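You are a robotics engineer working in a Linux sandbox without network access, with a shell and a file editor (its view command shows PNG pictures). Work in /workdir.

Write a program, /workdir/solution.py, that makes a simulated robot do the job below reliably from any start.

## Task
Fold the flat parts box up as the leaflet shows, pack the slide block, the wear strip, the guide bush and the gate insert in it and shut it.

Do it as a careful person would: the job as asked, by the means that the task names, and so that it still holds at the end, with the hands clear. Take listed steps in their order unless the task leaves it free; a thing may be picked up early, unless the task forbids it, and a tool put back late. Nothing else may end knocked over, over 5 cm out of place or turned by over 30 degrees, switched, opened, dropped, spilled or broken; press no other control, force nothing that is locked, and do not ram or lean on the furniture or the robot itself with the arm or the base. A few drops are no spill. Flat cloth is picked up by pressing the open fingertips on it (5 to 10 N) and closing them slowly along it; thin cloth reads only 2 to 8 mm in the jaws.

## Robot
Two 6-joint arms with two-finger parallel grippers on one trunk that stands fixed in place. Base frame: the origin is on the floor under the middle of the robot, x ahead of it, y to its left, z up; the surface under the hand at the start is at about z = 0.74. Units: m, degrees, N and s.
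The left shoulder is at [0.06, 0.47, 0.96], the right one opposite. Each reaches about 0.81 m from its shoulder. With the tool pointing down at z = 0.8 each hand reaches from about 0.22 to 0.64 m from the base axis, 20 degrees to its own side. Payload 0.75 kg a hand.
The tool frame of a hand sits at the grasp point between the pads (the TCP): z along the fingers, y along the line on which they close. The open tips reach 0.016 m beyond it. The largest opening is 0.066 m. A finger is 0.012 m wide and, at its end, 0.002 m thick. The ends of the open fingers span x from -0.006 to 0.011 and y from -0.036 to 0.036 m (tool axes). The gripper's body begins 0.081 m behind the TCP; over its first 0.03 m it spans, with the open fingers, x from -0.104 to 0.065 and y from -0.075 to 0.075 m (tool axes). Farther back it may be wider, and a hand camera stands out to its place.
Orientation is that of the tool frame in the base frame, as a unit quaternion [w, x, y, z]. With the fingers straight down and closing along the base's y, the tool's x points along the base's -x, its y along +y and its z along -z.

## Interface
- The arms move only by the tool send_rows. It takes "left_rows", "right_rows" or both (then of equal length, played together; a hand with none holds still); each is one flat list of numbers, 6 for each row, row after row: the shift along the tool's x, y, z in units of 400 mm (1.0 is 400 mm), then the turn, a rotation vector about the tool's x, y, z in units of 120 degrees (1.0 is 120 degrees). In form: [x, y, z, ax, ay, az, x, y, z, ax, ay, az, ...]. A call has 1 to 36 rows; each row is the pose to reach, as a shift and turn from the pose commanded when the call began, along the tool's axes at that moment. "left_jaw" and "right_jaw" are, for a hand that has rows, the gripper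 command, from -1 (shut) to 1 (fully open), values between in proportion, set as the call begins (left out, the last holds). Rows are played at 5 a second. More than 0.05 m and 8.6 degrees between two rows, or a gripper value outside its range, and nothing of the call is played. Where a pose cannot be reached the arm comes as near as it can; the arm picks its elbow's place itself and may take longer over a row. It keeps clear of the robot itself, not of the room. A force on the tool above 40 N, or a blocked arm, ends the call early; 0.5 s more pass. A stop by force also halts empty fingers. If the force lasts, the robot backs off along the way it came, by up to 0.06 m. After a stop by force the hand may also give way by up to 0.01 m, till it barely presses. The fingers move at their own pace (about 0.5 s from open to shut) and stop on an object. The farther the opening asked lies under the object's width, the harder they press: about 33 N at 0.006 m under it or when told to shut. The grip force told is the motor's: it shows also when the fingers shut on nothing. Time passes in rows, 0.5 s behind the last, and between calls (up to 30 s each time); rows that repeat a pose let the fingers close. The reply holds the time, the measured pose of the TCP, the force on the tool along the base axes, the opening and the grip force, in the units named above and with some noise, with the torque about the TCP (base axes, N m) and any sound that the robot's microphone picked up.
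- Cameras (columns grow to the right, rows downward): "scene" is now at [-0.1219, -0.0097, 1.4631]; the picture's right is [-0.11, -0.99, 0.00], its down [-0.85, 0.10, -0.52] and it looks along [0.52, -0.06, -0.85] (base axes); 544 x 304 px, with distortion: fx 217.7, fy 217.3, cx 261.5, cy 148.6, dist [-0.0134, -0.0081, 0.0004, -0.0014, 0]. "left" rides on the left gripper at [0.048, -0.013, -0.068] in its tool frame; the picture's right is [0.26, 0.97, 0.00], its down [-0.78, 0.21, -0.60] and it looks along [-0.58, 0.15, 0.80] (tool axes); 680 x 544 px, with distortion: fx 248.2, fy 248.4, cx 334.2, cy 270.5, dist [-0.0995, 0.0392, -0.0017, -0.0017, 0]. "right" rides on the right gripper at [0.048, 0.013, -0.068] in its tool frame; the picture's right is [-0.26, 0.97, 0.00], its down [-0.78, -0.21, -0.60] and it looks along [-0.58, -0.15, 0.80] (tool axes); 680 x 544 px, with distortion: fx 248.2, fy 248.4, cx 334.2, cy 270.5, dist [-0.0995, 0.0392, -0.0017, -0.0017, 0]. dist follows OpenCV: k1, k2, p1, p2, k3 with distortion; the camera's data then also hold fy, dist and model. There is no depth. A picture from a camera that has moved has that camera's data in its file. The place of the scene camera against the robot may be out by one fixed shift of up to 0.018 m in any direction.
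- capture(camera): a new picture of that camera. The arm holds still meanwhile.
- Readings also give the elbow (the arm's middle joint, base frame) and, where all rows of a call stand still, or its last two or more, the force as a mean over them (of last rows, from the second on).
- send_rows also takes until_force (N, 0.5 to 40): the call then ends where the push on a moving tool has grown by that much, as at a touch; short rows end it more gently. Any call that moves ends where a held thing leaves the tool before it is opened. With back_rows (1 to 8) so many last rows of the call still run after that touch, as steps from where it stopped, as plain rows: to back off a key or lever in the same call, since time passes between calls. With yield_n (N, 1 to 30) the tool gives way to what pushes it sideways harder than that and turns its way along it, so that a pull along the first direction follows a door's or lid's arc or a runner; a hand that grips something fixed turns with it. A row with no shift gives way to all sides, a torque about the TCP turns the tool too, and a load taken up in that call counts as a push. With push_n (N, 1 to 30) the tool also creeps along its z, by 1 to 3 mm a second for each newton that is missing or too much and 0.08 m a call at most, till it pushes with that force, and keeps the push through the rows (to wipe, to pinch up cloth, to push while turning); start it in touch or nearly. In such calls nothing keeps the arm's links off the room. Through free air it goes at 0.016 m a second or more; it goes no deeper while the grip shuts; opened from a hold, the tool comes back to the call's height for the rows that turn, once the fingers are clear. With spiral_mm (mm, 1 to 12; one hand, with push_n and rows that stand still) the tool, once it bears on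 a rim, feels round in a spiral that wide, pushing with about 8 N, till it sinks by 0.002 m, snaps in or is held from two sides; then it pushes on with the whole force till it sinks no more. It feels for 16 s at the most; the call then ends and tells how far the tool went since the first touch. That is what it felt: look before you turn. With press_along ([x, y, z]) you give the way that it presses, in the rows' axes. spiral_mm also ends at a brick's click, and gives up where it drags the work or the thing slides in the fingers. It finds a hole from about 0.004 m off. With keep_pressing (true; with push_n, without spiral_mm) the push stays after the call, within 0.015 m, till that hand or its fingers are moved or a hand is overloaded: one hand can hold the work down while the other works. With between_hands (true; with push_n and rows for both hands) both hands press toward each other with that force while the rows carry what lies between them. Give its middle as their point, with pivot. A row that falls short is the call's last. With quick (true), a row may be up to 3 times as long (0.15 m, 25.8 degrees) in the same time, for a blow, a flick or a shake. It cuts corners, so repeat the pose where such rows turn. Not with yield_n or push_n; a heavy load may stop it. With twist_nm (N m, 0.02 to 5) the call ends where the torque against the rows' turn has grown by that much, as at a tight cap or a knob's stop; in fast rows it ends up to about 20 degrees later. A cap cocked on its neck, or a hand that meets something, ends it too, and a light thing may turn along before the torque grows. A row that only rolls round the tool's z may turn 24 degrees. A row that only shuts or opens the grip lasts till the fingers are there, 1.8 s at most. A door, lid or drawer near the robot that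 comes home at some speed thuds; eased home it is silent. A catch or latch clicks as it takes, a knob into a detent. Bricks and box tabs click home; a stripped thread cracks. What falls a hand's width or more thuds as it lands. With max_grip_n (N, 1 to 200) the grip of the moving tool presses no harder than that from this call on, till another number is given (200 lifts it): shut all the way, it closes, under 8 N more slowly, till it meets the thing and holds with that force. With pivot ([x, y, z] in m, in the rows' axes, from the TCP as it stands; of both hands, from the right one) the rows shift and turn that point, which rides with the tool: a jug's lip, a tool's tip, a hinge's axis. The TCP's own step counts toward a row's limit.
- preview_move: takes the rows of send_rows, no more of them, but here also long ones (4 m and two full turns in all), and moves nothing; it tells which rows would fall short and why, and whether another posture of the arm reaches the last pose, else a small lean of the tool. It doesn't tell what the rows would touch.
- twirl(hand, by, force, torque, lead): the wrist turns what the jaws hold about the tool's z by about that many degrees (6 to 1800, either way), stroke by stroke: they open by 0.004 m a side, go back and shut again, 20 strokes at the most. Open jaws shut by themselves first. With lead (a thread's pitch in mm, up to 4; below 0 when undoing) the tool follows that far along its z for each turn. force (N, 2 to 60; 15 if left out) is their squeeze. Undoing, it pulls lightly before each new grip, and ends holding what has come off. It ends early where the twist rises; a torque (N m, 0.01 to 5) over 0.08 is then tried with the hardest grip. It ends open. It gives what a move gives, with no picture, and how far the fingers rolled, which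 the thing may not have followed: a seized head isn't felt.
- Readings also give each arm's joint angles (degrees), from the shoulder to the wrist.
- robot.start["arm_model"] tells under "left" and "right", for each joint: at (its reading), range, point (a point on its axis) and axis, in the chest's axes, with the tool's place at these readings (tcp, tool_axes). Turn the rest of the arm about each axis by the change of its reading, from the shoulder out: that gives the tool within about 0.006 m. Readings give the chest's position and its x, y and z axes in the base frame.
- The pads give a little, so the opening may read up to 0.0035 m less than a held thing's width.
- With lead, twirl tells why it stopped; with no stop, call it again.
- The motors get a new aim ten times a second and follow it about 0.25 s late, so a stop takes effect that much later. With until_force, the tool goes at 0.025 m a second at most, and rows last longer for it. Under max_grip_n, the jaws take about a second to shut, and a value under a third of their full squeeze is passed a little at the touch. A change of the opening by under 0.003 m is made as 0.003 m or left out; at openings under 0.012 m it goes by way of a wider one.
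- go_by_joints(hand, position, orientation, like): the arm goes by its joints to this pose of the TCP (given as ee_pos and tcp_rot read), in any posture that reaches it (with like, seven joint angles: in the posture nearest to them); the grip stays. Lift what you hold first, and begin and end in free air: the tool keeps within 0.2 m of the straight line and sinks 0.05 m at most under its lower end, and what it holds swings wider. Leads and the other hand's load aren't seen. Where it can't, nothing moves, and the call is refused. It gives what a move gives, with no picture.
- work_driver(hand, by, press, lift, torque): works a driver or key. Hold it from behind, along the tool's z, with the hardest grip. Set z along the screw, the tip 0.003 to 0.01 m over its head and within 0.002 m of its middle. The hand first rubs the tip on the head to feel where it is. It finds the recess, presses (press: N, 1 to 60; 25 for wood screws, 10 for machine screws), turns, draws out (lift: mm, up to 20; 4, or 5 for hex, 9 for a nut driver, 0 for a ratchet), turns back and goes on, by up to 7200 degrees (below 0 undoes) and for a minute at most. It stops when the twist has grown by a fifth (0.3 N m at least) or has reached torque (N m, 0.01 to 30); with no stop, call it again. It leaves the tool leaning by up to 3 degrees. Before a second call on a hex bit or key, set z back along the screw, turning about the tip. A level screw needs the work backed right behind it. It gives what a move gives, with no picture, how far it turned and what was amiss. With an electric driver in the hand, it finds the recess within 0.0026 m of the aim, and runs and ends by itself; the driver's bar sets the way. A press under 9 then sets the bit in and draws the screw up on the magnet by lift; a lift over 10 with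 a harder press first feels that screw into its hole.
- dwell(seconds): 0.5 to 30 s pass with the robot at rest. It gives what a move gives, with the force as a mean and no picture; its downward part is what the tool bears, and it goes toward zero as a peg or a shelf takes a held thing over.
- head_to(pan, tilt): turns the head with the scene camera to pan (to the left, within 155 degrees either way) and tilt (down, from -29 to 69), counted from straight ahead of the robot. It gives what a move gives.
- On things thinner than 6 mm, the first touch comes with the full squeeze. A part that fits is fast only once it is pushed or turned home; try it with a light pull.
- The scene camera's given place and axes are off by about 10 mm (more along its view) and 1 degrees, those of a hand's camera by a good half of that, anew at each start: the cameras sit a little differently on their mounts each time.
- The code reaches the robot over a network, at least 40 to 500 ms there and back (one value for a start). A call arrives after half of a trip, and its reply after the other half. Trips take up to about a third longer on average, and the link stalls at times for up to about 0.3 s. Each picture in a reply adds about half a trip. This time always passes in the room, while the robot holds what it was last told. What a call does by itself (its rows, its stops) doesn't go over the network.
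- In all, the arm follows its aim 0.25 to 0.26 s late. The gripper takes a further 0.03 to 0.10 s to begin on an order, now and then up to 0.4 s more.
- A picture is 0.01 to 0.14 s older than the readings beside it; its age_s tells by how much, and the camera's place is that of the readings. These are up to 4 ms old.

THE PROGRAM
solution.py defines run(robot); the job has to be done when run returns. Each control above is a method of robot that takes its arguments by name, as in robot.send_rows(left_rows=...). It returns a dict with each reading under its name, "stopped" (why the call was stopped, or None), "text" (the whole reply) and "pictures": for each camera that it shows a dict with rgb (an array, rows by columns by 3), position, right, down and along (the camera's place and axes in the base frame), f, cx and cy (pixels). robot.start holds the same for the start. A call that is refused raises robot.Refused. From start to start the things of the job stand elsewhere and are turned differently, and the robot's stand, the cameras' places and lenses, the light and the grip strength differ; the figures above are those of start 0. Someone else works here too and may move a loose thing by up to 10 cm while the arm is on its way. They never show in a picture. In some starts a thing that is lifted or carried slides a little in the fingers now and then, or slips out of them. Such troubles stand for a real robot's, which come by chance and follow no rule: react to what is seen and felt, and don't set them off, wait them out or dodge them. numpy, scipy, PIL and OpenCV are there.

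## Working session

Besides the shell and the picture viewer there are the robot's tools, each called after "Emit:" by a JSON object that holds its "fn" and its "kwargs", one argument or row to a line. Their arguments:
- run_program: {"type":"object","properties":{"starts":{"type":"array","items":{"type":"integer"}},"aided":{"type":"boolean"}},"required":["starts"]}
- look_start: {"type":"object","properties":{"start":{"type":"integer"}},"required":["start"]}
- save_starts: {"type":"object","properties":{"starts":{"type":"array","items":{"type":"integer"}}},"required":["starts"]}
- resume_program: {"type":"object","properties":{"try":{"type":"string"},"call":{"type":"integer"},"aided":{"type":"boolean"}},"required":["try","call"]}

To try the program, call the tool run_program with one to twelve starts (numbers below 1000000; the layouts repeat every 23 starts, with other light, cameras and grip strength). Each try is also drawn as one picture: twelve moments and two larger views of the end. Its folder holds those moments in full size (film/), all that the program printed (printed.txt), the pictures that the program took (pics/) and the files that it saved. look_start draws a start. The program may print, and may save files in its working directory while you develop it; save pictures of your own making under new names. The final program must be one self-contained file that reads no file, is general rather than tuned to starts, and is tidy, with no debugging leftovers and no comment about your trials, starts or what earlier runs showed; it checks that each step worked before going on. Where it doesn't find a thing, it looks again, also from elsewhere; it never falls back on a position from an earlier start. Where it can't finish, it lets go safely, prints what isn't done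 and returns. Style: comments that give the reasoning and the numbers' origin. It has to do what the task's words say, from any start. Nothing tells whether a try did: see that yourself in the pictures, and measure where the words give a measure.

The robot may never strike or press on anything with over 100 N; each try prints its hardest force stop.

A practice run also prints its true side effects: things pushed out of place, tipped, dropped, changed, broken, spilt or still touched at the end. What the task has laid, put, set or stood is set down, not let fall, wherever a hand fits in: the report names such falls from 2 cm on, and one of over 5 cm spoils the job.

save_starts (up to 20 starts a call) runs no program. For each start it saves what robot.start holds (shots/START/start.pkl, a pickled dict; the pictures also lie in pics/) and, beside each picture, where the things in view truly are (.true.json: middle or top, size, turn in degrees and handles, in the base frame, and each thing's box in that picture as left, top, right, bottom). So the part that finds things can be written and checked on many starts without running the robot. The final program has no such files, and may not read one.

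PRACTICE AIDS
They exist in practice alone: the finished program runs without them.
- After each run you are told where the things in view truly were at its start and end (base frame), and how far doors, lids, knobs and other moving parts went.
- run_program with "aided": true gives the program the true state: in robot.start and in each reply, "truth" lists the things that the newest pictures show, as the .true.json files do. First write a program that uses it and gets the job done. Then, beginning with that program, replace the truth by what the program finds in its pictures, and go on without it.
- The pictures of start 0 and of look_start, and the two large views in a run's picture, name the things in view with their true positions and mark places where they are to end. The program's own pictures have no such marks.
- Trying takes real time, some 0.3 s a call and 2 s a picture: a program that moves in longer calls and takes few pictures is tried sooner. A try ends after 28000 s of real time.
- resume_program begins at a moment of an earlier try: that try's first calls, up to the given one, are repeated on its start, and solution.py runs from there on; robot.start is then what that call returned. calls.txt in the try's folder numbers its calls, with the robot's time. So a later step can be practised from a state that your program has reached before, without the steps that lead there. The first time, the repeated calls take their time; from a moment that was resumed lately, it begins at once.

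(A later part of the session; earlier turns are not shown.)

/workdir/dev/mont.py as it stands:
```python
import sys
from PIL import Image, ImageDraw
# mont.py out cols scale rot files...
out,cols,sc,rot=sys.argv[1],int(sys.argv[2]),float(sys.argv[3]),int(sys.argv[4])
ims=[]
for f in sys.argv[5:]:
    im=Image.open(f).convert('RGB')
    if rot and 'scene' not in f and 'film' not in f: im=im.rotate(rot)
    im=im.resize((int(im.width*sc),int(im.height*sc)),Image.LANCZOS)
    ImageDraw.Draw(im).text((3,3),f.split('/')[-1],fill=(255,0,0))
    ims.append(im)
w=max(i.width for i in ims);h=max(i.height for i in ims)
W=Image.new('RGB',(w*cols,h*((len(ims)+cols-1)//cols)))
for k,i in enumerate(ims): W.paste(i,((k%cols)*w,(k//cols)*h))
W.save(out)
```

```bash
cd /workdir; python3 dev/show.py 72:13,20,5,16 8 8
```

```text
== 072_start13
STEP 8 roll the front wall and lock its tabs call 789 t=1404 real 1741
 pump front
 seen 792 fit 0.88 err -0 0 0 WT-5 IW+4 | [433 -302 y-145]
 seen 809 fit 0.91 doubt 0 err -0 1 0 FW+3 WT-8 IW+4 | [460 -333 y-140] RS=82 FW=23 WT=8
 slide to [360 -170 y-83] RS
 seen 812 fit 0.92 err -1 1 0 FW+3 WT-8 IW+3 | [460 -333 y-140]
 grip 2.1 [0.7 -0.9 1.2] seen 824 fit 0.93 err -1 -1 0 FW+4 WT-8 IW+3 | [360.7 -170.6 y-84.0]
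 roll
 seen 827 fit 0.93 err -1 -1 0 WT-8 IW+4 | [360 -170 y-84]
 grip 2.1 [1.5 -1. 0.6] seen 839 fit 0.94 err -0 -2 1 WT-8 IW+4 LBE-3 | [358.7 -170.6 y-83.0]
 [357 -173 742 y-81 t0] RS=85 FW=42 LBE=86 B[-109 34] A[-43 38] w66 [3 -2 0]
 [363 -173 741 y-79 t0] RS=82 LS=92 FW=82 LBE=88 RFE=88 LFE=89 B[-70. 51] A[-14 86] w66 [2 -6 1]
 [363 -173 741 y-78 t0] FW=84 B[-67. 51] A[-20 81] w55 [2. -6 1]
 [364 -173 741 y-78 t0] FW=82 B[-67 51. ] A[-30 74] w44 [2 -6 1. ]
 [365 -174 741 y-78 t0] B[-68. 50] A[-38 69] w34 [2 -6 1]
 [365 -174 741 y-78 t0] RS=88 FW=78 WT=13 IW=108 B[-71 48] A[-36 48] w34 [2 -6 1]
 [365 -174 741 y-78 t0] RS=90 FW=90 WT=16 IW=135 RFE=90 B[-62 33] A[-41 34. ] w21 [2 -6 1. ]
 [364 -173 741 y-78 t0] WT=37 IW=130 B[-60 25] A[-45 26] w15 [2 -6 1]
 [362 -173 741 y-79 t0] WT=52 IW=125 B[-61 22] A[-51 22] w10 [2 -6 1]
 lock [357 -175 744 y-82 t2] WT=62 IW=118 LBE=82 8 [2 -9 24] [1 -1 -0]
 SOUND 875 heard: click, click
 lock [356 -174 743 y-82 t1] WT=81 IW=98 11 [3. -8 24] [1. -4. 1]
 lock [356 -174 743 y-82 t1] 8 [3 -8 25] [0 -4 1]
 seen 888 fit 0.91 doubt 0 err 0 -0 0 | [360 -172 y-82]
== 072_start16
STEP 8 roll the front wall and lock its tabs call 454 t=663 real 830
 pump front
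 seen 476 fit 0.92 doubt 0 err -1 1 0 WT-4 | [403 -292 y-143] FW=22
 tight stand 0.88
 slide to [360 -170 y-88] RS
 seen 479 fit 0.91 err -0 1 0 WT-4 | [403 -292 y-143]
 grip 2.2 [-0.3 -0.4 -1.8] seen 494 fit 0.95 err -0 0 -0 WT-4 | [362.0 -170.2 y-88.0]
 roll
 seen 497 fit 0.95 err -0 -0 -0 WT-4 | [362 -170 y-88]
 grip 1.9 [-1.3 -3. -0.1] seen 509 fit 0.95 err -1 -0 0 WT-4 | [364.0 -169.2 y-88.0]
 [360 -171 741 y-88 t0] FW=40 LBE=85 B[-114 31] A[-48 33] w66 [1 -5 -0]
 [360 -170 741 y-88 t0] RS=80 LS=92 FW=90 RFE=90 B[-71 49] A[-16 85. ] w66 [0 -7 -0]
 [362 -169 742 y-87 t1] B[-68 51] A[-21 81] w55 [-1 -8. -0]
 [364 -169 742 y-87 t0] B[-67 51. ] A[-30 74] w44 [-1 -8 -0]
 [364 -169 742 y-87 t0] B[-67 49] A[-38 68] w34 [-1 -8 -0]
 [364 -169 741 y-87 t0] WT=7 IW=105 B[-70 48] A[-36 48] w34 [-1 -8 -0]
 [364 -169 741 y-87 t0] RS=83 WT=15 IW=111 B[-67 41] A[-39 41] w27 [-1 -8 -0]
 STOP 1, the hardest at 40 N / stopped in row 4 (right hand): the force on the tool passed its limit at 40 N ; 
 MISHAP stopped in row 4 (right hand): the force on the tool passed its limit at 40 N ; 
 seen 538 fit 0.86 doubt 0 err 0 -1 -0 WT-4 | [385 -181 y-85] LS=82 FW=52 WT=10 IW=73 LBE=82 RFE=82
 tight stand 0.86
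 slide to [360 -170 y-88] RS
 seen 541 fit 0.87 err 0 -1 -0 WT-4 | [385 -181 y-85]
 grip 1.9 [0.8 0.1 0.8] seen 554 fit 0.90 err 0 -0 -1 WT-4 | [361.0 -170.2 y-88.0]
 roll
 seen 557 fit 0.87 err -0 -0 -1 WT-3 | [361 -170 y-88]
 grip 1.9 [-0.8 0.1 1.1] seen 569 fit 0.84 err -1 -0 -0 WT-3 | [362.0 -168.2 y-87.0]
 [360 -171 741 y-87 t0] LBE=86 B[-102 39] A[-37 50] w66 [1 -2 1]
 [361 -171 741 y-86 t0] RS=81 LS=92 FW=90 RFE=91 B[-68 50] A[-13. 85] w66 [0 -4 1]
 [363 -170 742 y-86 t0] B[-66. 51] A[-19 81. ] w55 [-0 -5 1]
 [364 -170 741 y-86 t0] RFE=89 B[-66 50] A[-29 74] w44 [-1. -6 1]
 [364 -170 742 y-86 t0] FW=88 B[-66 50] A[-37 68] w34 [-1 -6 1]
 [364 -170 741 y-86 t0] WT=14 IW=92 B[-66 51] A[-32 52] w33 [-1 -6 1]
 STOP 2, the hardest at 41 N / stopped in row 4 (right hand): the force on the tool passed its limit at 41 N ; 
 MISHAP stopped in row 4 (right hand): the force on the tool passed its limit at 41 N ; 
 seen 598 fit 0.86 doubt 0 err 0 -0 -1 WT-4 | [380 -168 y-85] RS=83 LS=82 FW=52 WT=10 IW=73 LBE=82 RFE=82
 tight stand 0.86
 slide to [360 -170 y-88] RS
 seen 601 fit 0.88 err 0 -0 -1 WT-4 | [380 -168 y-85]
 grip 1.9 [1.1 -0.3 1.4] seen 614 fit 0.89 err 0 -0 -0 WT-5 | [361.0 -169.2 y-88.0]
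 roll
 seen 617 fit 0.88 err -1 -1 -0 WT-4 | [361 -169 y-88]
 grip 1.9 [0.1 -1.6 1.2] seen 627 fit 0.87 err -1 -0 -0 WT-4 | [361.0 -169.2 y-88.0]
 [358 -172 741 y-88 t0] LBE=85 B[-103. 38] A[-38. 49] w66 [1 -1. 1]
 [359 -171 741 y-87 t0] RS=81 LS=92 FW=90 RFE=90 B[-69 49] A[-13 85] w66 [1 -4 1]
 [361 -171 742 y-86 t0] B[-67 50] A[-20 80] w55 [-0. -5 1]
 [363 -172 742 y-86 t0] FW=88 LBE=87 B[-66 50. ] A[-29. 74] w44 [-0 -5 1]
 [363 -172 741 y-86 t0] B[-66 49] A[-37 68] w34 [-0 -5 1]
 [363 -172 741 y-86 t0] RS=86 FW=84 WT=14 IW=107 B[-72 45] A[-38 46] w33 [-0 -5 1]
 [363 -172 741 y-86 t0] RS=88 FW=90 WT=21 IW=132 B[-65 32] A[-45 32] w19 [-0 -5 1]
 [363 -172 741 y-86 t0] WT=39 IW=128 B[-64 24] A[-50 24] w14 [0 -5 1]
 [363 -172 741 y-86 t0] WT=53 IW=124 B[-64 22. ] A[-55 22] w9 [0 -5 1]
 lock [358 -173 744 y-89 t2] WT=70 IW=110 LBE=83 9 [4 -12 25] [3 -2 0]
 lock [357 -173 743 y-89 t1] IW=108 12 [2 -9. 26] [3. -2 0]
 lock [356 -173 743 y-89 t1] IW=110 8 [2 -9 26] [2 -3 0]
 lock [356 -173 743 y-89 t1] WT=79 IW=102 9 [2 -9 24] [3. -3 1. ]
 SOUND 669 heard: click, click
 lock [356 -173 743 y-90 t1] WT=81 IW=98 12 [2 -8 25] [3. -4 1]
 lock [356 -172 743 y-90 t1] 8 [2 -7 26] [2 -4 1]
 seen 682 fit 0.93 doubt 0 err -0 -1 -0 LFE+7 | [359 -169 y-89]
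== 072_start20
STEP 8 roll the front wall and lock its tabs call 604 t=880 real 1275
 slide to [340 -240 y-150] R
 seen 607 fit 0.92 err -1 -1 0 | [367 -241 y-150]
 grip 2.2 [-0.2 -0.4 1.4] seen 620 fit 0.95 err -0 -0 -1 | [339.8 -241.2 y-149.0]
 pump front
 seen 644 fit 0.92 doubt 0 err -2 -0 -0 | [374 -273 y-144] RS=81 FW=22
 slide to [360 -170 y-83] RS
 route room -3 of -3
 seen 647 fit 0.90 err -1 -0 -0 | [374 -273 y-144]
 route room -2 of -2
 grip 2.2 [0.9 1.3 1.9] seen 660 fit 0.93 err 0 0 -0 | [358.8 -171.2 y-83.0]
 roll
 grip 1.9 [-0.2 -0.3 -0.6] seen 673 fit 0.96 err -1 -1 -1 | [359.8 -170.2 y-82.0]
 [362 -168 742 y-81 t0] FW=38 LBE=84 B[-109 32] A[-43 35] w65 [-0 -3 -0]
 [366 -168 741 y-79 t0] RS=79 LS=92 FW=83 LBE=86 RFE=88 LFE=89 B[-68 50] A[-12 85] w65 [-1 -6 0]
 [366 -168 741 y-79 t0] B[-66 50] A[-19 80] w55 [-1 -6 0]
 [366 -168 741 y-79 t0] B[-66 50] A[-29 74] w44 [-1 -6 0]
 [367 -168 742 y-79 t0] B[-66 50] A[-37 69] w34 [-1 -6 0]
 [367 -168 741 y-79 t0] RS=86 WT=7 IW=112 B[-70 48] A[-35 49] w34 [-1 -6 0]
 [367 -168 741 y-79 t0] RS=89 FW=90 WT=11 IW=138 RFE=90 B[-61 33] A[-41. 34] w20 [-1 -6 0]
 [367 -168 741 y-79 t0] WT=30 IW=132 B[-61 26] A[-44 27] w16 [-1 -6 0]
 [367 -168 741 y-79 t0] WT=44 IW=128 B[-61. 23] A[-49 24] w11 [-1 -6 0]
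 lock [364 -169 744 y-82 t2] WT=62 IW=118 LBE=82 8 [1 -6 26] [1 -1 -1]
 lock [362 -169 742 y-82 t1] WT=70 IW=109 12 [2 -6 26] [1 -2 -0]
 lock [363 -168 743 y-82 t1] 8 [1 -5 28] [1 -2 -0]
 lock [362 -168 743 y-82 t1] WT=79 IW=101 9 [2 -6 25. ] [1 -3 0]
 SOUND 712 heard: click, click
 lock [362 -168 742 y-82 t1] WT=81 IW=99 12 [2 -6 26] [1 -3 0]
 lock [362 -168 742 y-82 t1] 8 [1 -5 27] [0 -3 0]
 seen 725 fit 0.93 doubt 0 err -0 0 -1 | [364 -169 y-82]
== 072_start5
STEP 8 roll the front wall and lock its tabs call 685 t=1103 real 1552
 pump front
 seen 706 fit 0.90 doubt 0 err -2 -0 -0 FW+3 WT-5 | [461 -357 y-145] RS=82 FW=21 WT=7
 slide to [360 -170 y-83] RS
 seen 709 fit 0.92 err -2 -0 -0 FW+3 WT-5 | [461 -357 y-145]
 grip 1.9 [-0.9 -3.3 1.2] seen 721 fit 0.95 err -1 -1 0 FW+4 WT-5 | [362.2 -171.0 y-84.0]
 roll
 seen 724 fit 0.95 err -1 -1 0 WT-5 | [362 -171 y-84]
 grip 1.9 [1. 0.7 1.4] seen 734 fit 0.96 err -1 -0 -0 WT-5 LBE-4 | [361.2 -171.0 y-82.0]
 [361 -170 742 y-81 t0] RS=84 FW=37 LBE=87 B[-110 30] A[-44 34. ] w66 [0 -3 1. ]
 [365 -171 741 y-78 t0] RS=82 LS=92 FW=79 LBE=89 RFE=87 LFE=89 B[-69 49] A[-14. 84] w66 [-0 -6 1]
 [366 -172 741 y-78 t0] B[-68 49] A[-21 78] w55 [-0 -6 1]
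 [367 -172 741 y-78 t0] FW=81 B[-66 49] A[-29 73] w44 [-0 -7 1]
 [367 -172 741 y-77 t0] B[-66 50] A[-37 68] w33 [-0 -7 1]
 [367 -172 741 y-77 t0] RS=89 FW=78 WT=11 IW=112 RFE=89 B[-70 47] A[-36 47] w33 [-0 -7 1]
 [367 -172 741 y-77 t0] FW=90 WT=14 IW=137 B[-61 32] A[-40 33] w21 [-0 -7 1]
 [366 -172 741 y-78 t0] WT=37 IW=130 B[-59 25] A[-45 25] w14 [-0 -7 1]
 [364 -171 741 y-79 t0] WT=50 IW=126 B[-61 22] A[-51 23] w10 [0 -6 1]
 lock [359 -172 743 y-82 t2] RS=91 WT=69 IW=111 LBE=82 9 [3 -10. 24] [1 -4 0]
 lock [357 -173 742 y-83 t1] WT=76 IW=94 14 [3 -9 25] [1 -5 0]
 lock [357 -173 742 y-83 t0] RS=88 LS=88 WT=71 IW=103 12 [3 -8 28] [1 -5 0]
 lock [357 -173 742 y-83 t0] 12 [2 -8 27] [1 -5 0]
 SOUND 776 heard: click, click
 lock [357 -172 743 y-83 t1] WT=82 IW=97 12 [2 -8 27] [1 -6 1]
 lock [357 -171 742 y-82 t1] 8 [3. -8 26] [1 -6 1]
 seen 789 fit 0.93 doubt 0 err -1 -0 -0 | [363 -171 y-82]
```

```bash
cd /workdir; ls runs/072_start17/ | head -5; ls runs/072_start17/pics | grep png | sed -n '75,130p' | tr '\n' ' '; sed -n '478,500p' runs/072_start17/calls.txt | cut -c1-200
```

```text
calls.txt
film
film.png
log.txt
meta.pkl
354_right.png 357_right.png 368_right.png 371_right.png 374_right.png 386_right.png 389_right.png 392_right.png 407_right.png 410_right.png 413_right.png 426_right.png 429_right.png 432_right.png 444_right.png 447_right.png 450_right.png 465_right.png 468_right.png 471_right.png 483_right.png 486_right.png 489_right.png 501_right.png 506_right.png 510_right.png 512_right.png 514_right.png 516_right.png 518_right.png 520_right.png 522_right.png 524_right.png 536_left.png 538_left.png 540_left.png 542_left.png 545_left.png 547_left.png 549_left.png 551_left.png 553_left.png 555_left.png 557_left.png 559_left.png 566_right.png 569_right.png 572_right.png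 582_right.png 585_right.png 588_right.png 597_right.png 601_right.png 605_right.png 607_right.png 609_right.png 478 732.8 s send_rows
479 734.2 s send_rows
480 737.3 s send_rows
481 739.3 s send_rows
482 740.2 s send_rows
483 741.0 s send_rows
484 741.8 s send_rows
485 742.6 s send_rows
486 744.7 s send_rows
487 745.7 s send_rows
488 745.8 s capture
489 746.9 s send_rows
490 747.0 s capture
491 748.1 s send_rows
492 748.2 s capture
493 749.6 s send_rows
494 749.7 s capture
495 751.1 s send_rows
496 751.2 s capture
497 752.3 s send_rows
498 752.4 s capture
499 753.8 s send_rows
500 754.0 s capture
```

```bash
cd /workdir; python3 dev/mont.py /tmp/m.png 2 1.0 0 runs/072_start17/pics/524_right.png runs/072_start17/pics/545_left.png
```

```text
(no output)
```

View /tmp/m.png

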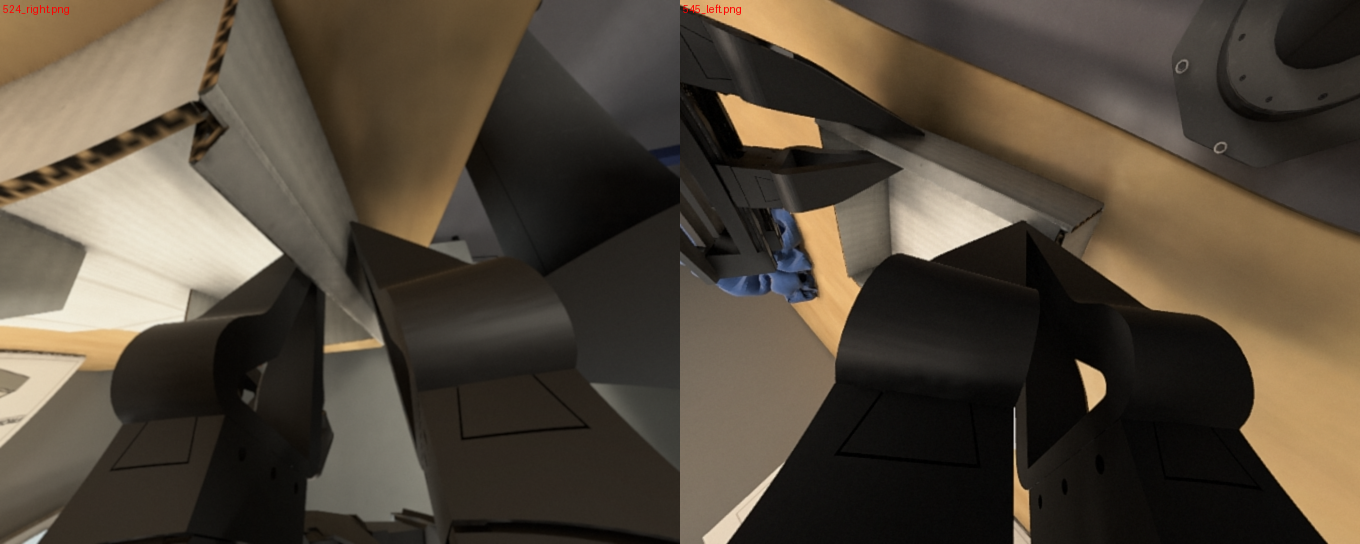

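```bash
cd /workdir; ls runs/072_start17/pics | grep -E '^(524|545)'; cat runs/072_start17/pics/545_left.json | head -c 600; echo; grep -n "lock \[" runs/072_start17/log.txt | head -4; grep -n "lock \[" runs/072_start16/log.txt runs/072_start20/log.txt runs/072_start5/log.txt runs/072_start13/log.txt runs/072_start3/log.txt| cut -c1-200;  grep -h "lock \[" runs/071*/log.txt | cut -c1-150
```

```text
524_right.json
524_right.png
545_left.json
545_left.png
{"position": [0.243, -0.0769, 0.8702], "right": [-0.3205, 0.7601, -0.5654], "down": [0.7083, 0.5885, 0.3897], "along": [0.6289, -0.2755, -0.727], "f": 248.2, "cx": 334.2, "cy": 270.5, "fy": 248.4, "dist": [-0.0995, 0.0392, -0.0017, -0.0017, 0], "model": "radial", "age_s": 0.04}
128:     lock [364 -177 744 y-83 t2] RS=90 LS=92 FW=90 WT=70 IW=110 RBE=81 LBE=81 RFE=90 LFE=90 9.2 [  3.5 -11.1  23.7] [ 2.3 -4.8  0.9]
129:     lock [363 -177 743 y-83 t1] RS=90 LS=92 FW=90 WT=70 IW=108 RBE=81 LBE=81 RFE=90 LFE=90 12.2 [ 2.7 -7.4 25.8] [ 1.9 -5.5  1. ]
130:     lock [362 -177 742 y-84 t1] RS=90 LS=92 FW=90 WT=70 IW=110 RBE=81 LBE=81 RFE=90 LFE=90 8.3 [ 2.8 -7.6 25. ] [ 1.9 -5.9  1. ]
131:     lock [362 -177 742 y-84 t1] RS=90 LS=92 FW=90 WT=71 IW=110 RBE=81 LBE=81 RFE=90 LFE=90 9.2 [ 3.1 -7.8 25.2] [ 2.  -6.   1.1]
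runs/072_start16/log.txt:179:     lock [358 -173 744 y-89 t2] RS=88 LS=92 FW=90 WT=70 IW=110 RBE=80 LBE=83 RFE=90 9.1 [  4.1 -12.3  25.4] [ 3.3 -2.2  0.2]
runs/072_start16/log.txt:180:     lock [357 -173 743 y-89 t1] RS=88 LS=92 FW=90 WT=70 IW=108 RBE=80 LBE=83 RFE=90 12.2 [ 2.8 -9.  26.9] [ 3.  -2.6  0.2]
runs/072_start16/log.txt:181:     lock [356 -173 743 y-89 t1] RS=88 LS=92 FW=90 WT=70 IW=110 RBE=80 LBE=83 RFE=90 8.4 [ 2.8 -9.4 26.5] [ 2.7 -3.1  0.2]
runs/072_start16/log.txt:182:     lock [356 -173 743 y-89 t1] RS=89 LS=92 FW=90 WT=79 IW=102 RBE=80 LBE=83 RFE=90 9.4 [ 2.7 -9.6 24.6] [ 3.  -3.8  1. ]
runs/072_start16/log.txt:184:     lock [356 -173 743 y-90 t1] RS=89 LS=92 FW=90 WT=81 IW=98 RBE=80 LBE=83 RFE=90 12.2 [ 2.8 -8.8 25.5] [ 3.  -4.1  1.4]
runs/072_start16/log.txt:185:     lock [356 -172 743 y-90 t1] RS=89 LS=92 FW=90 WT=82 IW=98 RBE=80 LBE=83 RFE=90 8.6 [ 2.3 -7.9 26.6] [ 2.9 -4.3  1.6]
runs/072_start20/log.txt:181:     lock [364 -169 744 y-82 t2] RS=90 LS=92 FW=90 WT=62 IW=118 RBE=81 LBE=82 RFE=90 LFE=90 8.4 [ 1.5 -6.9 26.5] [ 1.7 -1.1 -1.5]
runs/072_start20/log.txt:182:     lock [362 -169 742 y-82 t1] RS=88 LS=91 FW=90 WT=70 IW=109 RBE=81 LBE=82 RFE=90 LFE=90 12.4 [ 2.1 -6.9 26.4] [ 1.1 -2.5 -0.9]
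runs/072_start20/log.txt:183:     lock [363 -168 743 y-82 t1] RS=88 LS=91 FW=90 WT=71 IW=109 RBE=81 LBE=82 RFE=90 LFE=90 8.4 [ 1.8 -5.8 28.1] [ 1.1 -2.8 -0.7]
runs/072_start20/log.txt:184:     lock [362 -168 743 y-82 t1] RS=89 LS=91 FW=90 WT=79 IW=101 RBE=81 LBE=82 RFE=90 LFE=90 9.2 [ 2.2 -6.8 25. ] [ 1.2 -3.1  0.2]
runs/072_start20/log.txt:186:     lock [362 -168 742 y-82 t1] RS=89 LS=91 FW=90 WT=81 IW=99 RBE=81 LBE=82 RFE=90 LFE=90 12.2 [ 2.2 -6.2 26.4] [ 1.1 -3.4  0.5]
runs/072_start20/log.txt:187:     lock [362 -168 742 y-82 t1] RS=89 LS=91 FW=90 WT=82 IW=99 RBE=81 LBE=82 RFE=90 LFE=90 8.4 [ 1.9 -5.5 27.4] [ 0.9 -3.6  0.6]
runs/072_start5/log.txt:201:     lock [359 -172 743 y-82 t2] RS=91 LS=92 FW=90 WT=69 IW=111 RBE=78 LBE=82 RFE=90 LFE=90 9.0 [  3.3 -10.   24.9] [ 1.7 -4.4  0.2]
runs/072_start5/log.txt:202:     lock [357 -173 742 y-83 t1] RS=90 LS=91 FW=89 WT=76 IW=94 RBE=78 LBE=82 RFE=90 LFE=90 14.9 [ 3.6 -9.8 25.8] [ 1.9 -5.3  0.8]
runs/072_start5/log.txt:203:     lock [357 -173 742 y-83 t0] RS=88 LS=88 FW=89 WT=71 IW=103 RBE=78 LBE=82 RFE=90 LFE=90 12.0 [ 3.2 -8.1 28.6] [ 1.5 -5.6  0.4]
runs/072_start5/log.txt:204:     lock [357 -173 742 y-83 t0] RS=88 LS=88 FW=89 WT=71 IW=104 RBE=78 LBE=82 RFE=90 LFE=90 12.3 [ 2.7 -8.1 27.8] [ 1.5 -5.6  0.3]
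runs/072_start5/log.txt:206:     lock [357 -172 743 y-83 t1] RS=89 LS=89 FW=90 WT=82 IW=97 RBE=78 LBE=82 RFE=90 LFE=90 12.7 [ 2.9 -8.3 27.4] [ 1.4 -6.1  1.1]
runs/072_start5/log.txt:207:     lock [357 -171 742 y-82 t1] RS=89 LS=89 FW=90 WT=82 IW=98 RBE=78 LBE=82 RFE=90 LFE=90 8.4 [ 3.  -8.4 26.5] [ 1.3 -6.4  1.3]
runs/072_start13/log.txt:228:     lock [357 -175 744 y-82 t2] RS=90 LS=92 FW=90 WT=62 IW=118 RBE=81 LBE=82 RFE=90 LFE=90 8.4 [ 2.5 -9.2 24.7] [ 1.6 -1.6 -0.1]
runs/072_start13/log.txt:230:     lock [356 -174 743 y-82 t1] RS=89 LS=91 FW=90 WT=81 IW=98 RBE=81 LBE=81 RFE=90 LFE=90 11.7 [ 3.  -8.6 24.8] [ 1.  -4.   1.2]
runs/072_start13/log.txt:231:     lock [356 -174 743 y-82 t1] RS=89 LS=91 FW=90 WT=82 IW=99 RBE=81 LBE=81 RFE=90 LFE=90 8.4 [ 3.3 -8.6 25.6] [ 0.9 -4.3  1.6]
runs/072_start3/log.txt:150:     lock [362 -173 744 y-82 t2] RS=90 LS=92 FW=90 WT=62 IW=118 RBE=81 LBE=83 RFE=90 LFE=90 8.4 [  3.5 -12.   26.2] [ 0.5 -2.1 -0.5]
runs/072_start3/log.txt:151:     lock [360 -173 742 y-83 t1] RS=90 LS=91 FW=90 WT=70 IW=108 RBE=81 LBE=83 RFE=90 LFE=90 12.3 [  4.1 -10.6  25.8] [-0.  -3.5  0. ]
     lock [373 -171 744 y-82 t2] RS=90 LS=92 FW=90 WT=61 IW=119 RBE=82 LBE=78 RFE=90 LFE=90 8.0 [  4.8 -12.1  24.6] [ 1.4 -3.6  0.5]
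     lock [371 -172 743 y-83 t1] RS=89 LS=92 FW=90 WT=70 IW=105 RBE=82 LBE=78 RFE=90 LFE=90 11.5 [  4.9 -11.3  24.7] [ 1.8 -5.   1.5]
     lock [371 -170 743 y-82 t1] RS=88 LS=91 FW=90 WT=71 IW=109 RBE=82 LBE=78 RFE=90 LFE=90 8.0 [  5.2 -11.5  26.3] [ 1.2 -5.6  1.8]
     lock [370 -170 743 y-83 t1] RS=89 LS=91 FW=90 WT=80 IW=100 RBE=82 LBE=78 RFE=90 LFE=90 9.5 [  5.1 -11.1  23.6] [ 1.7 -6.   2.4]
     lock [370 -170 742 y-82 t1] RS=89 LS=91 FW=90 WT=81 IW=100 RBE=82 LBE=78 RFE=90 LFE=90 12.3 [  4.4 -10.   24.9] [ 1.3 -6.6  2.8]
     lock [371 -169 742 y-82 t1] RS=89 LS=91 FW=90 WT=82 IW=98 RBE=82 LBE=78 RFE=90 LFE=90 8.4 [ 3.4 -7.5 26.4] [ 1.1 -6.8  2.7]
     lock [361 -172 743 y-83 t1] RS=90 LS=92 FW=90 WT=68 IW=112 RBE=81 LBE=84 RFE=90 LFE=90 9.2 [  5.  -12.5  22. ] [-0.4 -4.9  0.8]
     lock [358 -173 742 y-84 t1] RS=90 LS=92 FW=89 WT=72 IW=101 RBE=81 LBE=83 RFE=90 LFE=90 13.1 [  4.6 -12.   23.1] [-0.1 -5.2  1. ]
     lock [359 -172 742 y-84 t1] RS=88 LS=90 FW=90 WT=72 IW=109 RBE=81 LBE=83 RFE=90 LFE=90 8.3 [  4.4 -11.   24.2] [-0.6 -5.6  1. ]
     lock [358 -172 743 y-84 t1] RS=89 LS=90 FW=90 WT=77 IW=103 RBE=81 LBE=83 RFE=90 LFE=90 9.2 [  4.2 -10.8  22.2] [-0.2 -6.2  1.5]
     lock [358 -172 742 y-84 t1] RS=89 LS=90 FW=90 WT=82 IW=97 RBE=81 LBE=83 RFE=90 LFE=90 12.2 [  3.9 -10.4  23.1] [-0.1 -6.6  2.1]
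     lock [358 -171 742 y-84 t0] RS=89 LS=90 FW=90 WT=83 IW=98 RBE=81 LBE=83 RFE=90 LFE=90 8.5 [ 3.7 -8.9 24.3] [-0.2 -7.   2.3]
     lock [372 -169 743 y-81 t2] RS=90 LS=92 FW=90 WT=69 IW=111 RBE=82 LBE=82 RFE=90 LFE=90 9.0 [ 2.9 -8.6 21.7] [ 1.1 -3.2  0.2]
     lock [370 -171 742 y-83 t0] RS=89 LS=91 FW=89 WT=74 IW=98 RBE=82 LBE=82 RFE=90 LFE=90 14.0 [ 2.5 -7.5 23.5] [ 1.3 -4.   0.8]
     lock [370 -170 742 y-83 t0] RS=88 LS=88 FW=90 WT=70 IW=108 RBE=82 LBE=82 RFE=90 LFE=90 9.6 [ 2.6 -7.2 25.2] [ 0.1 -4.1  0.5]
     lock [370 -170 741 y-83 t0] RS=88 LS=88 FW=90 WT=70 IW=109 RBE=82 LBE=82 RFE=90 LFE=90 9.6 [ 2.  -6.8 24.9] [ 0.1 -4.2  0.6]
     lock [370 -170 742 y-83 t0] RS=88 LS=88 FW=90 WT=70 IW=109 RBE=82 LBE=82 RFE=90 LFE=90 11.8 [ 1.9 -6.  25.9] [ 0.1 -4.3  0.6]
     lock [369 -170 742 y-83 t1] RS=88 LS=88 FW=90 WT=71 IW=109 RBE=82 LBE=82 RFE=90 LFE=90 8.2 [ 2.  -6.2 25.2] [ 0.4 -4.5  0.6]
     lock [370 -170 742 y-83 t0] RS=89 LS=89 FW=90 WT=75 IW=106 RBE=82 LBE=82 RFE=90 LFE=90 9.2 [ 2.3 -6.9 23.3] [ 0.9 -4.8  1. ]
     lock [369 -170 742 y-83 t0] RS=89 LS=89 FW=90 WT=81 IW=98 RBE=82 LBE=82 RFE=90 LFE=90 12.2 [ 2.5 -7.3 23.4] [ 1.  -5.1  1.6]
     lock [370 -169 742 y-83 t0] RS=89 LS=89 FW=90 WT=82 IW=98 RBE=82 LBE=82 RFE=90 LFE=90 8.4 [ 1.9 -6.7 24.6] [ 0.9 -5.3  1.7]
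     lock [362 -180 743 y-81 t2] RS=91 LS=92 FW=90 WT=62 IW=118 RBE=81 LBE=81 RFE=90 LFE=90 8.2 [  4.  -12.4  23.3] [ 1.  -4.6 -0.8]
     lock [360 -181 742 y-82 t1] RS=90 LS=92 FW=90 WT=70 IW=105 RBE=81 LBE=81 RFE=90 LFE=90 11.9 [  4.6 -12.3  23.1] [ 1.2 -6.1  0. ]
     lock [361 -180 742 y-82 t1] RS=90 LS=92 FW=90 WT=70 IW=110 RBE=81 LBE=81 RFE=90 LFE=90 8.2 [  4.  -11.6  23.9] [ 0.8 -6.4  0.1]
     lock [360 -180 743 y-82 t1] RS=90 LS=92 FW=90 WT=79 IW=102 RBE=81 LBE=81 RFE=90 LFE=90 9.2 [  4.2 -11.1  22.1] [ 1.1 -6.9  0.5]
     lock [360 -179 742 y-82 t1] RS=90 LS=92 FW=90 WT=80 IW=100 RBE=81 LBE=81 RFE=90 LFE=90 12.2 [ 3.6 -9.4 23.4] [ 1.2 -7.2  0.9]
     lock [360 -179 742 y-82 t1] RS=90 LS=92 FW=90 WT=82 IW=99 RBE=81 LBE=81 RFE=90 LFE=90 8.5 [ 3.4 -8.8 23.9] [ 1.3 -7.6  1.3]
```

```bash
cd /workdir; grep -h "STOP" runs/072*/log.txt runs/071*/log.txt | cut -c1-330 | sed 's/[0-9]\+/N/g' | sort | uniq -c | sort -rn | head -12; python3 dev/show.py 72:5,13,16,20 12 12
```

```text
     15    STOP stops so far: N, the hardest at N N / stopped in row N (right hand): the force on the tool passed its limit at N N (the readings are from after the stop); the commanded pose is now the measured one
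      4    STOP right hand out of reach, approached as far as the arm can: row N (row N: the arm would meet the robot's body; short by N.N m and N.N degrees)
      2    STOP stops so far: N, the hardest at N N / stopped in row N (left hand): the force on the tool passed its limit at N N (the readings are from after the stop); the commanded pose is now the measured one
      1    grip N.N [N.N N.N N.N]   STOP stops so far: N / stopped in row N (right hand): the arm was blocked; the commanded pose is now the measured one
      1    grip N.N [ N.N -N.N  N.N]   STOP stops so far: N, the hardest at N N / stopped in row N (right hand): the arm was blocked; the commanded pose is now the measured one
      1    grip N.N [ N.  -N.N  N.N]   STOP stops so far: N / stopped in row N (right hand): the arm was blocked; the commanded pose is now the measured one
== 072_start13
STEP 12 raise the back wall call 1111 t=1924 real 2365
 slide to [300 -115 y-155] R
 seen 1114 fit 0.88 err -0 -1 1 | [333 -152 y-160]
 grip 2.1 [-0.6 0.3 -1.8] seen 1130 fit 0.88 err 1 -0 -0 | [301.7 -116.6 y-156.0]
 lift
 grip 2.1 [0.7 -0.7 1.1] seen 1153 fit 0.87 doubt 2.3 err -1 -2 0 | [301.7 -114.6 y-156.0] LS=89 BW=26 RBE=83 LID=4 FLAP=49
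== 072_start16
STEP 12 raise the back wall call 899 t=1253 real 1651
 slide to [330 -100 y-155] R
 seen 902 fit 0.89 err 1 -0 -0 LFE+7 | [335 -152 y-159]
 grip 1.9 [-1.6 -0.5 -0.6] seen 915 fit 0.87 err 0 0 -0 LFE+7 | [330.0 -99.2 y-155.0]
 lift
 seen 918 fit 0.85 err 1 -1 -0 LFE+7 | [330 -99 y-155]
 grip 1.9 [-0.5 0.2 -1. ] seen 938 fit 0.87 doubt 2.1 err 1 -1 -0 LFE+7 | [330.0 -99.2 y-155.0] LS=89 BW=25 LID=8 FLAP=47
 lift
 seen 941 fit 0.88 err 1 -0 -0 LFE+7 | [330 -99 y-155]
 grip 1.9 [0.8 0.7 1.1] seen 960 fit 0.85 doubt 1.8 err 1 -0 -0 LFE+7 | [328.0 -96.2 y-155.0] FLAP=44
== 072_start20
STEP 12 raise the back wall call 904 t=1267 real 1805
 slide to [330 -100 y-155] R
 seen 907 fit 0.91 err -0 -1 -1 | [335 -152 y-159]
 grip 1.9 [-0.4 -0.3 0.5] seen 921 fit 0.92 err 1 -0 -1 | [328.8 -98.2 y-155.0]
 lift
 grip 2.2 [-1.2 -0.3 1.3] seen 947 fit 0.87 doubt 2.1 err 0 -1 -0 | [328.8 -96.2 y-155.0] LS=89 BW=24 RBE=82 LID=6 FLAP=46
 lift
 grip 1.9 [0.4 0.8 1.2] seen 969 fit 0.89 doubt 1.9 err 1 -1 -1 | [327.8 -95.2 y-155.0] BW=27 FLAP=44
== 072_start5
STEP 12 raise the back wall call 1028 t=1582 real 2135
 slide to [315 -145 y-155] R
 seen 1031 fit 0.87 err -0 -1 -1 | [331 -154 y-159]
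 grip 1.9 [0.5 -0.4 1.2] seen 1045 fit 0.88 err -0 0 -0 | [320.2 -146.0 y-156.0]
 lift
 grip 1.9 [-0.2 -0.5 0.5] seen 1071 fit 0.85 doubt 2.4 err -1 -1 -0 LID-5 FLAP+3 | [319.2 -143.0 y-156.0] BW=22 RBE=80 LID=16 FLAP=45
 lift
 seen 1074 fit 0.87 err -1 -1 -0 LID-4 | [319 -143 y-156]
 grip 1.9 [-1.3 0.5 1.7] seen 1093 fit 0.87 doubt 2.0 err -0 -0 -0 | [318.2 -143.0 y-156.0] BW=24 FLAP=42
 lift
 grip 1.9 [-0.4 1.1 0.7] seen 1119 fit 0.85 doubt 2.0 err -1 -1 -0 | [318.2 -141.0 y-156.0] FLAP=40
GAVE UP raise the back wall the back wall does not come up
END FAILED t=1724 real 2316 [313 -142 741 y-156 t0] RS=88 BW=25 WT=79 RBE=81 LBE=82 LID=16 FLAP=40 RW=95 LW=91
```

```bash
cd /workdir; python3 dev/show.py 72:13,16,20 13 17
```

```text
== 072_start13
STEP 13 pack the slide block call 1153 t=1993 real 2455
slide block ease 6 room 7 w 32 lean 22
 width 31 [-0 -0 0]
 carried 31 [0 0 0]
 down [-0 -0 -1] [-8 17 4. ]
 [('slide block', array([-35.2, 23.3, 12. ]), 0)]
STEP 14 pack the wear strip call 1182 t=2039 real 2506
wear strip ease 6 room 10 w 28 lean 22
 width 27 [1 -0 0]
 carried 27 [0. 0 0]
 down [-0 0 -1] [-5 16 3. ]
 [('wear strip', array([34.7, 22.7, 11. ]), 0)]
STEP 15 pack the guide bush call 1208 t=2076 real 2541
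guide bush ease 16 room 7 w 36 lean 18
 width 35 [0 -1. 1]
 carried 35 [-1 0 0. ]
 down [0 2 -1] [-4 8 2]
 [('guide bush', array([-34.1, -23.2, 12. ]), 0)]
STEP 16 pack the gate insert call 1230 t=2109 real 2576
gate insert ease 8 room 10 w 34 lean 12
 width 33 [-0 -0 0]
 carried 33 [-0 -0 0]
 down [-0 -1 -0] [-1 7 1]
 [('gate insert', array([32.9, -30.2, 11. ]), 0)]
STEP 17 shut the lid call 1254 t=2147 real 2611
 shut
 seen 1257 fit 0.83 err 0 -1 0 BW+6 | [301 -114 y-156]
 [296 -116 741 y-156 t0] BW=90 LBE=90 LID=52 [-2 1. -1. ]
 pinched [297 -116 741 y-156 t0] LID=64 FLAP=97 [-0 -0. -2]
 [297 -116 741 y-156 t0] LID=72 FLAP=100 [-0 -0 -2] [-6 -7 2]
 [299 -122 741 y-156 t0] LID=78 FLAP=92 LW=90 [-0 0 -1] [-5 -9. 2]
 [299 -122 741 y-156 t0] LID=82 [-0 0 -1] [-5 -9 2]
 [299 -122 741 y-156 t0] LID=94 FLAP=86 [-0 -0 -0]
 seen 1289 fit 0.78 doubt 1 err -2 -2 0 LID-4 RBE-6 LBE-8 | [303 -120 y-156] BW=88 RBE=90
END DONE t=2213 real 2701 [299 -122 741 y-156 t0] RS=90 LS=90 BW=88 WT=79 RBE=90 LBE=90 LID=94 RW=90 LW=90
== 072_start16
STEP 13 pack the slide block call 960 t=1343 real 1758
slide block ease 8 room 7 w 32 lean 22
 width 31 [-0 0 2]
 carried 31 [-1 0 -3]
 down [-0 0. -0] [-10. 16 3]
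 [('slide block', array([-36.2, 21. , 12. ]), 0)]
STEP 14 pack the wear strip call 983 t=1377 real 1789
wear strip ease 9 room 10 w 28 lean 22
 width 27 [0 0 0]
 carried 27 [-1 1 0]
 down [0 0 -2. ] [-2 5 3]
 [('wear strip', array([34.9, 22.1, 11. ]), 0)]
STEP 15 pack the guide bush call 1003 t=1403 real 1814
guide bush ease 17 room 7 w 36 lean 18
 width 35 [0 -0 0]
 carried 35 [-0 -0 -0]
 down [-0 -0 -1] [-2 5 6]
 [('guide bush', array([-35.7, -25.6, 12. ]), 0)]
STEP 16 pack the gate insert call 1028 t=1433 real 1844
gate insert ease 13 room 10 w 34 lean 12
 width 0 [1 -0 1]
 carried 0 [-0 0 -0]
 down [-1 0 0] [-5 13 2]
 [('gate insert', array([-223.7, -174.3, 20. ]), 0)]
STEP 17 shut the lid call 1053 t=1463 real 1874
 shut
 seen 1056 fit 0.30 err 1 0 -0 BW+6 LID+3 | [328 -96 y-155]
 seen 1062 fit 0.61 err 1 -1 0 FLAP-3 | [321 -77 y-156]
 seen 1065 fit 0.69 err 1 -1 0 | [321 -77 y-156]
 MISHAP the box has been moved
 seen 1073 fit 0.82 doubt 1 err 0 -0 0 BW+67 LID+82 FLAP+35 WRONG | [321 -77 y-156] BW=21 LFE=90 LID=6 FLAP=50
 CHEAT fit 0.79
 slide to [330 -100 y-155] R
 seen 1076 fit 0.77 err 0 -1 0 | [321 -77 y-156]
 grip 1.9 [0. -0.3 1.5] seen 1089 fit 0.82 err 0 -0 0 | [324.0 -91.2 y-156.0]
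 shut
 seen 1092 fit 0.29 err 0 -0 0 FLAP+6 | [324 -91 y-156]
 seen 1098 fit 0.28 err 13 -32 -0 FLAP+4 WRONG | [313 -60 y-156] FLAP=47
 MISHAP the box has been moved
 seen 1109 fit 0.88 doubt 3 err 0 -0 -0 BW+68 FLAP+41 WRONG | [313 -60 y-156] FLAP=45
 CHEAT fit 0.77
 slide to [330 -100 y-155] R
 seen 1112 fit 0.77 err 0 0 -0 | [313 -60 y-156]
 grip 1.9 [0.9 0.5 3.6] seen 1125 fit 0.84 err 0 -0 -0 | [323.0 -94.2 y-156.0]
 shut
 seen 1128 fit 0.81 err 0 -0 -0 FLAP+4 | [323 -94 y-156]
 STOP 3, the hardest at 41 N / stopped in row 2 (right hand): the force on the tool passed its limit at 40 N ; 
 MISHAP stopped in row 2 (right hand): the force on the tool passed its limit at 40 N ; 
 seen 1142 fit 0.78 doubt 1 err 1 0 -0 BW+68 LID+84 FLAP+43 WRONG | [323 -94 y-156] FLAP=43
 CHEAT fit 0.74
GAVE UP shut the lid the lid does not stay shut
END FAILED t=1596 real 2036 [320 -97 741 y-156 t0] RS=89 BW=20 WT=80 RBE=81 LBE=83 LID=5 FLAP=43 RW=88 LW=94
== 072_start20
STEP 13 pack the slide block call 969 t=1360 real 1923
slide block ease 9 room 8 w 32 lean 22
 width 31 [0 -0. 0]
 carried 31 [1 -1 5]
 down [-1 1 -2] [-7 10 5]
 [('slide block', array([-35.7, 26.2, 12. ]), 0)]
STEP 14 pack the wear strip call 995 t=1395 real 1957
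wear strip ease 9 room 10 w 28 lean 22
 width 27 [0 -1 -0]
 carried 27 [-0 0 0]
 down [-1 5 -11] [0 0 1]
 [('wear strip', array([34.4, 30.6, 11. ]), 0)]
STEP 15 pack the guide bush call 1021 t=1427 real 1988
guide bush ease 18 room 7 w 36 lean 18
 width 35 [1 -0 -1]
 carried 35 [0 0 -0]
 down [-2 3 -7] [-4 6 1]
 [('guide bush', array([-36.5, -23.9, 12. ]), 0)]
STEP 16 pack the gate insert call 1044 t=1456 real 2014
gate insert ease 14 room 10 w 34 lean 12
 width 34 [-1 0 -2]
 carried 34 [-0 0 0]
 down [-0 3 -6] [-5 15 3]
 [('gate insert', array([35. , -21.3, 11. ]), 0)]
STEP 17 shut the lid call 1080 t=1495 real 2059
 shut
 seen 1083 fit 0.83 err 1 -0 -1 BW+7 | [327 -95 y-155]
 [325 -91 741 y-155 t0] BW=90 LBE=90 LID=50 [-1 0 -2]
 pinched [333 -105 741 y-156 t0] LID=65 FLAP=81 [-4 3 -2]
 [333 -105 741 y-156 t0] LID=74 [-3 2 -2] [-5 -8 1]
 [333 -105 741 y-156 t0] LID=77 RW=93 [-4. 2. -5.] [-5 -6 3]
 [333 -105 741 y-156 t0] [-4 0 -11] [-7 -10 12]
 MISHAP the lid has come down on a wall
 seen 1117 fit 0.56 doubt 2 err -26 -13 -0 BW+40 LID-43 FLAP+35 WRONG | [334 -106 y-156] BW=48 WT=79 RBE=86 LBE=86 LID=41 FLAP=49
 seen 1120 fit 0.73 doubt 2 err 1 -2 -0 BW+12 LID-15 WRONG | [334 -106 y-156]
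 CHEAT fit 0.83
 shut
 [333 -105 741 y-156 t0] BW=83 LBE=99 LID=62 RW=95 [-1 -1 -4. ]
 pinched [338 -114 741 y-157 t0] LID=65 FLAP=87 [-3 2 -1]
 [338 -114 741 y-157 t0] LID=72 RW=93 [-3. 1 -2] [-5 -7 1]
 [338 -114 741 y-157 t0] LID=76 [-2 0 -4. ] [-6 -9 5]
 [338 -114 741 y-157 t0] [-4 0 -11] [-5 -8 14. ]
 MISHAP the lid has come down on a wall
 seen 1152 fit 0.47 doubt 7 err -25 -7 -0 FW+3 BW+42 LID+50 FLAP+36 WRONG | [339 -115 y-157] BW=48 LBE=87 LID=42 FLAP=50
 seen 1155 fit 0.66 doubt 2 err -0 -1 0 BW+12 LID-14 WRONG | [339 -115 y-157]
 CHEAT fit 0.79
 slide to [330 -100 y-155] R
 seen 1158 fit 0.83 err -0 -0 0 BW+3 FLAP-3 | [339 -115 y-157]
 grip 2.2 [2. 1.4 5. ] seen 1172 fit 0.50 err 1 -1 -0 BW+22 WRONG | [331.8 -107.2 y-154.0] BW=26 RBE=82 LBE=82 LID=40
 seen 1175 fit 0.29 err -10 -6 -0 BW+22 FLAP-3 LBE+4 WRONG | [331 -107 y-154]
 search 0.46
 seen 1186 fit 0.23 err 101 297 -114 BW+22 RBE+4 LBE+4 WRONG | [331 -107 y-154]
 search 0.42
 seen 1197 fit 0.08 doubt 8 err -3 -122 -87 FW+16 WT-30 IW-30 BW+19 LID-18 FLAP-29 RS+7 RBE-24 RW-10 LS-23 LFE+7 LW-14 WRONG | [331 -107 y-154]
GAVE UP shut the lid the box cannot be made out
END FAILED t=1684 real 2346 [330 -106 741 y-154 t0] RS=89 BW=26 RBE=82 LBE=82 LID=40 FLAP=50 RW=93 LW=94
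```

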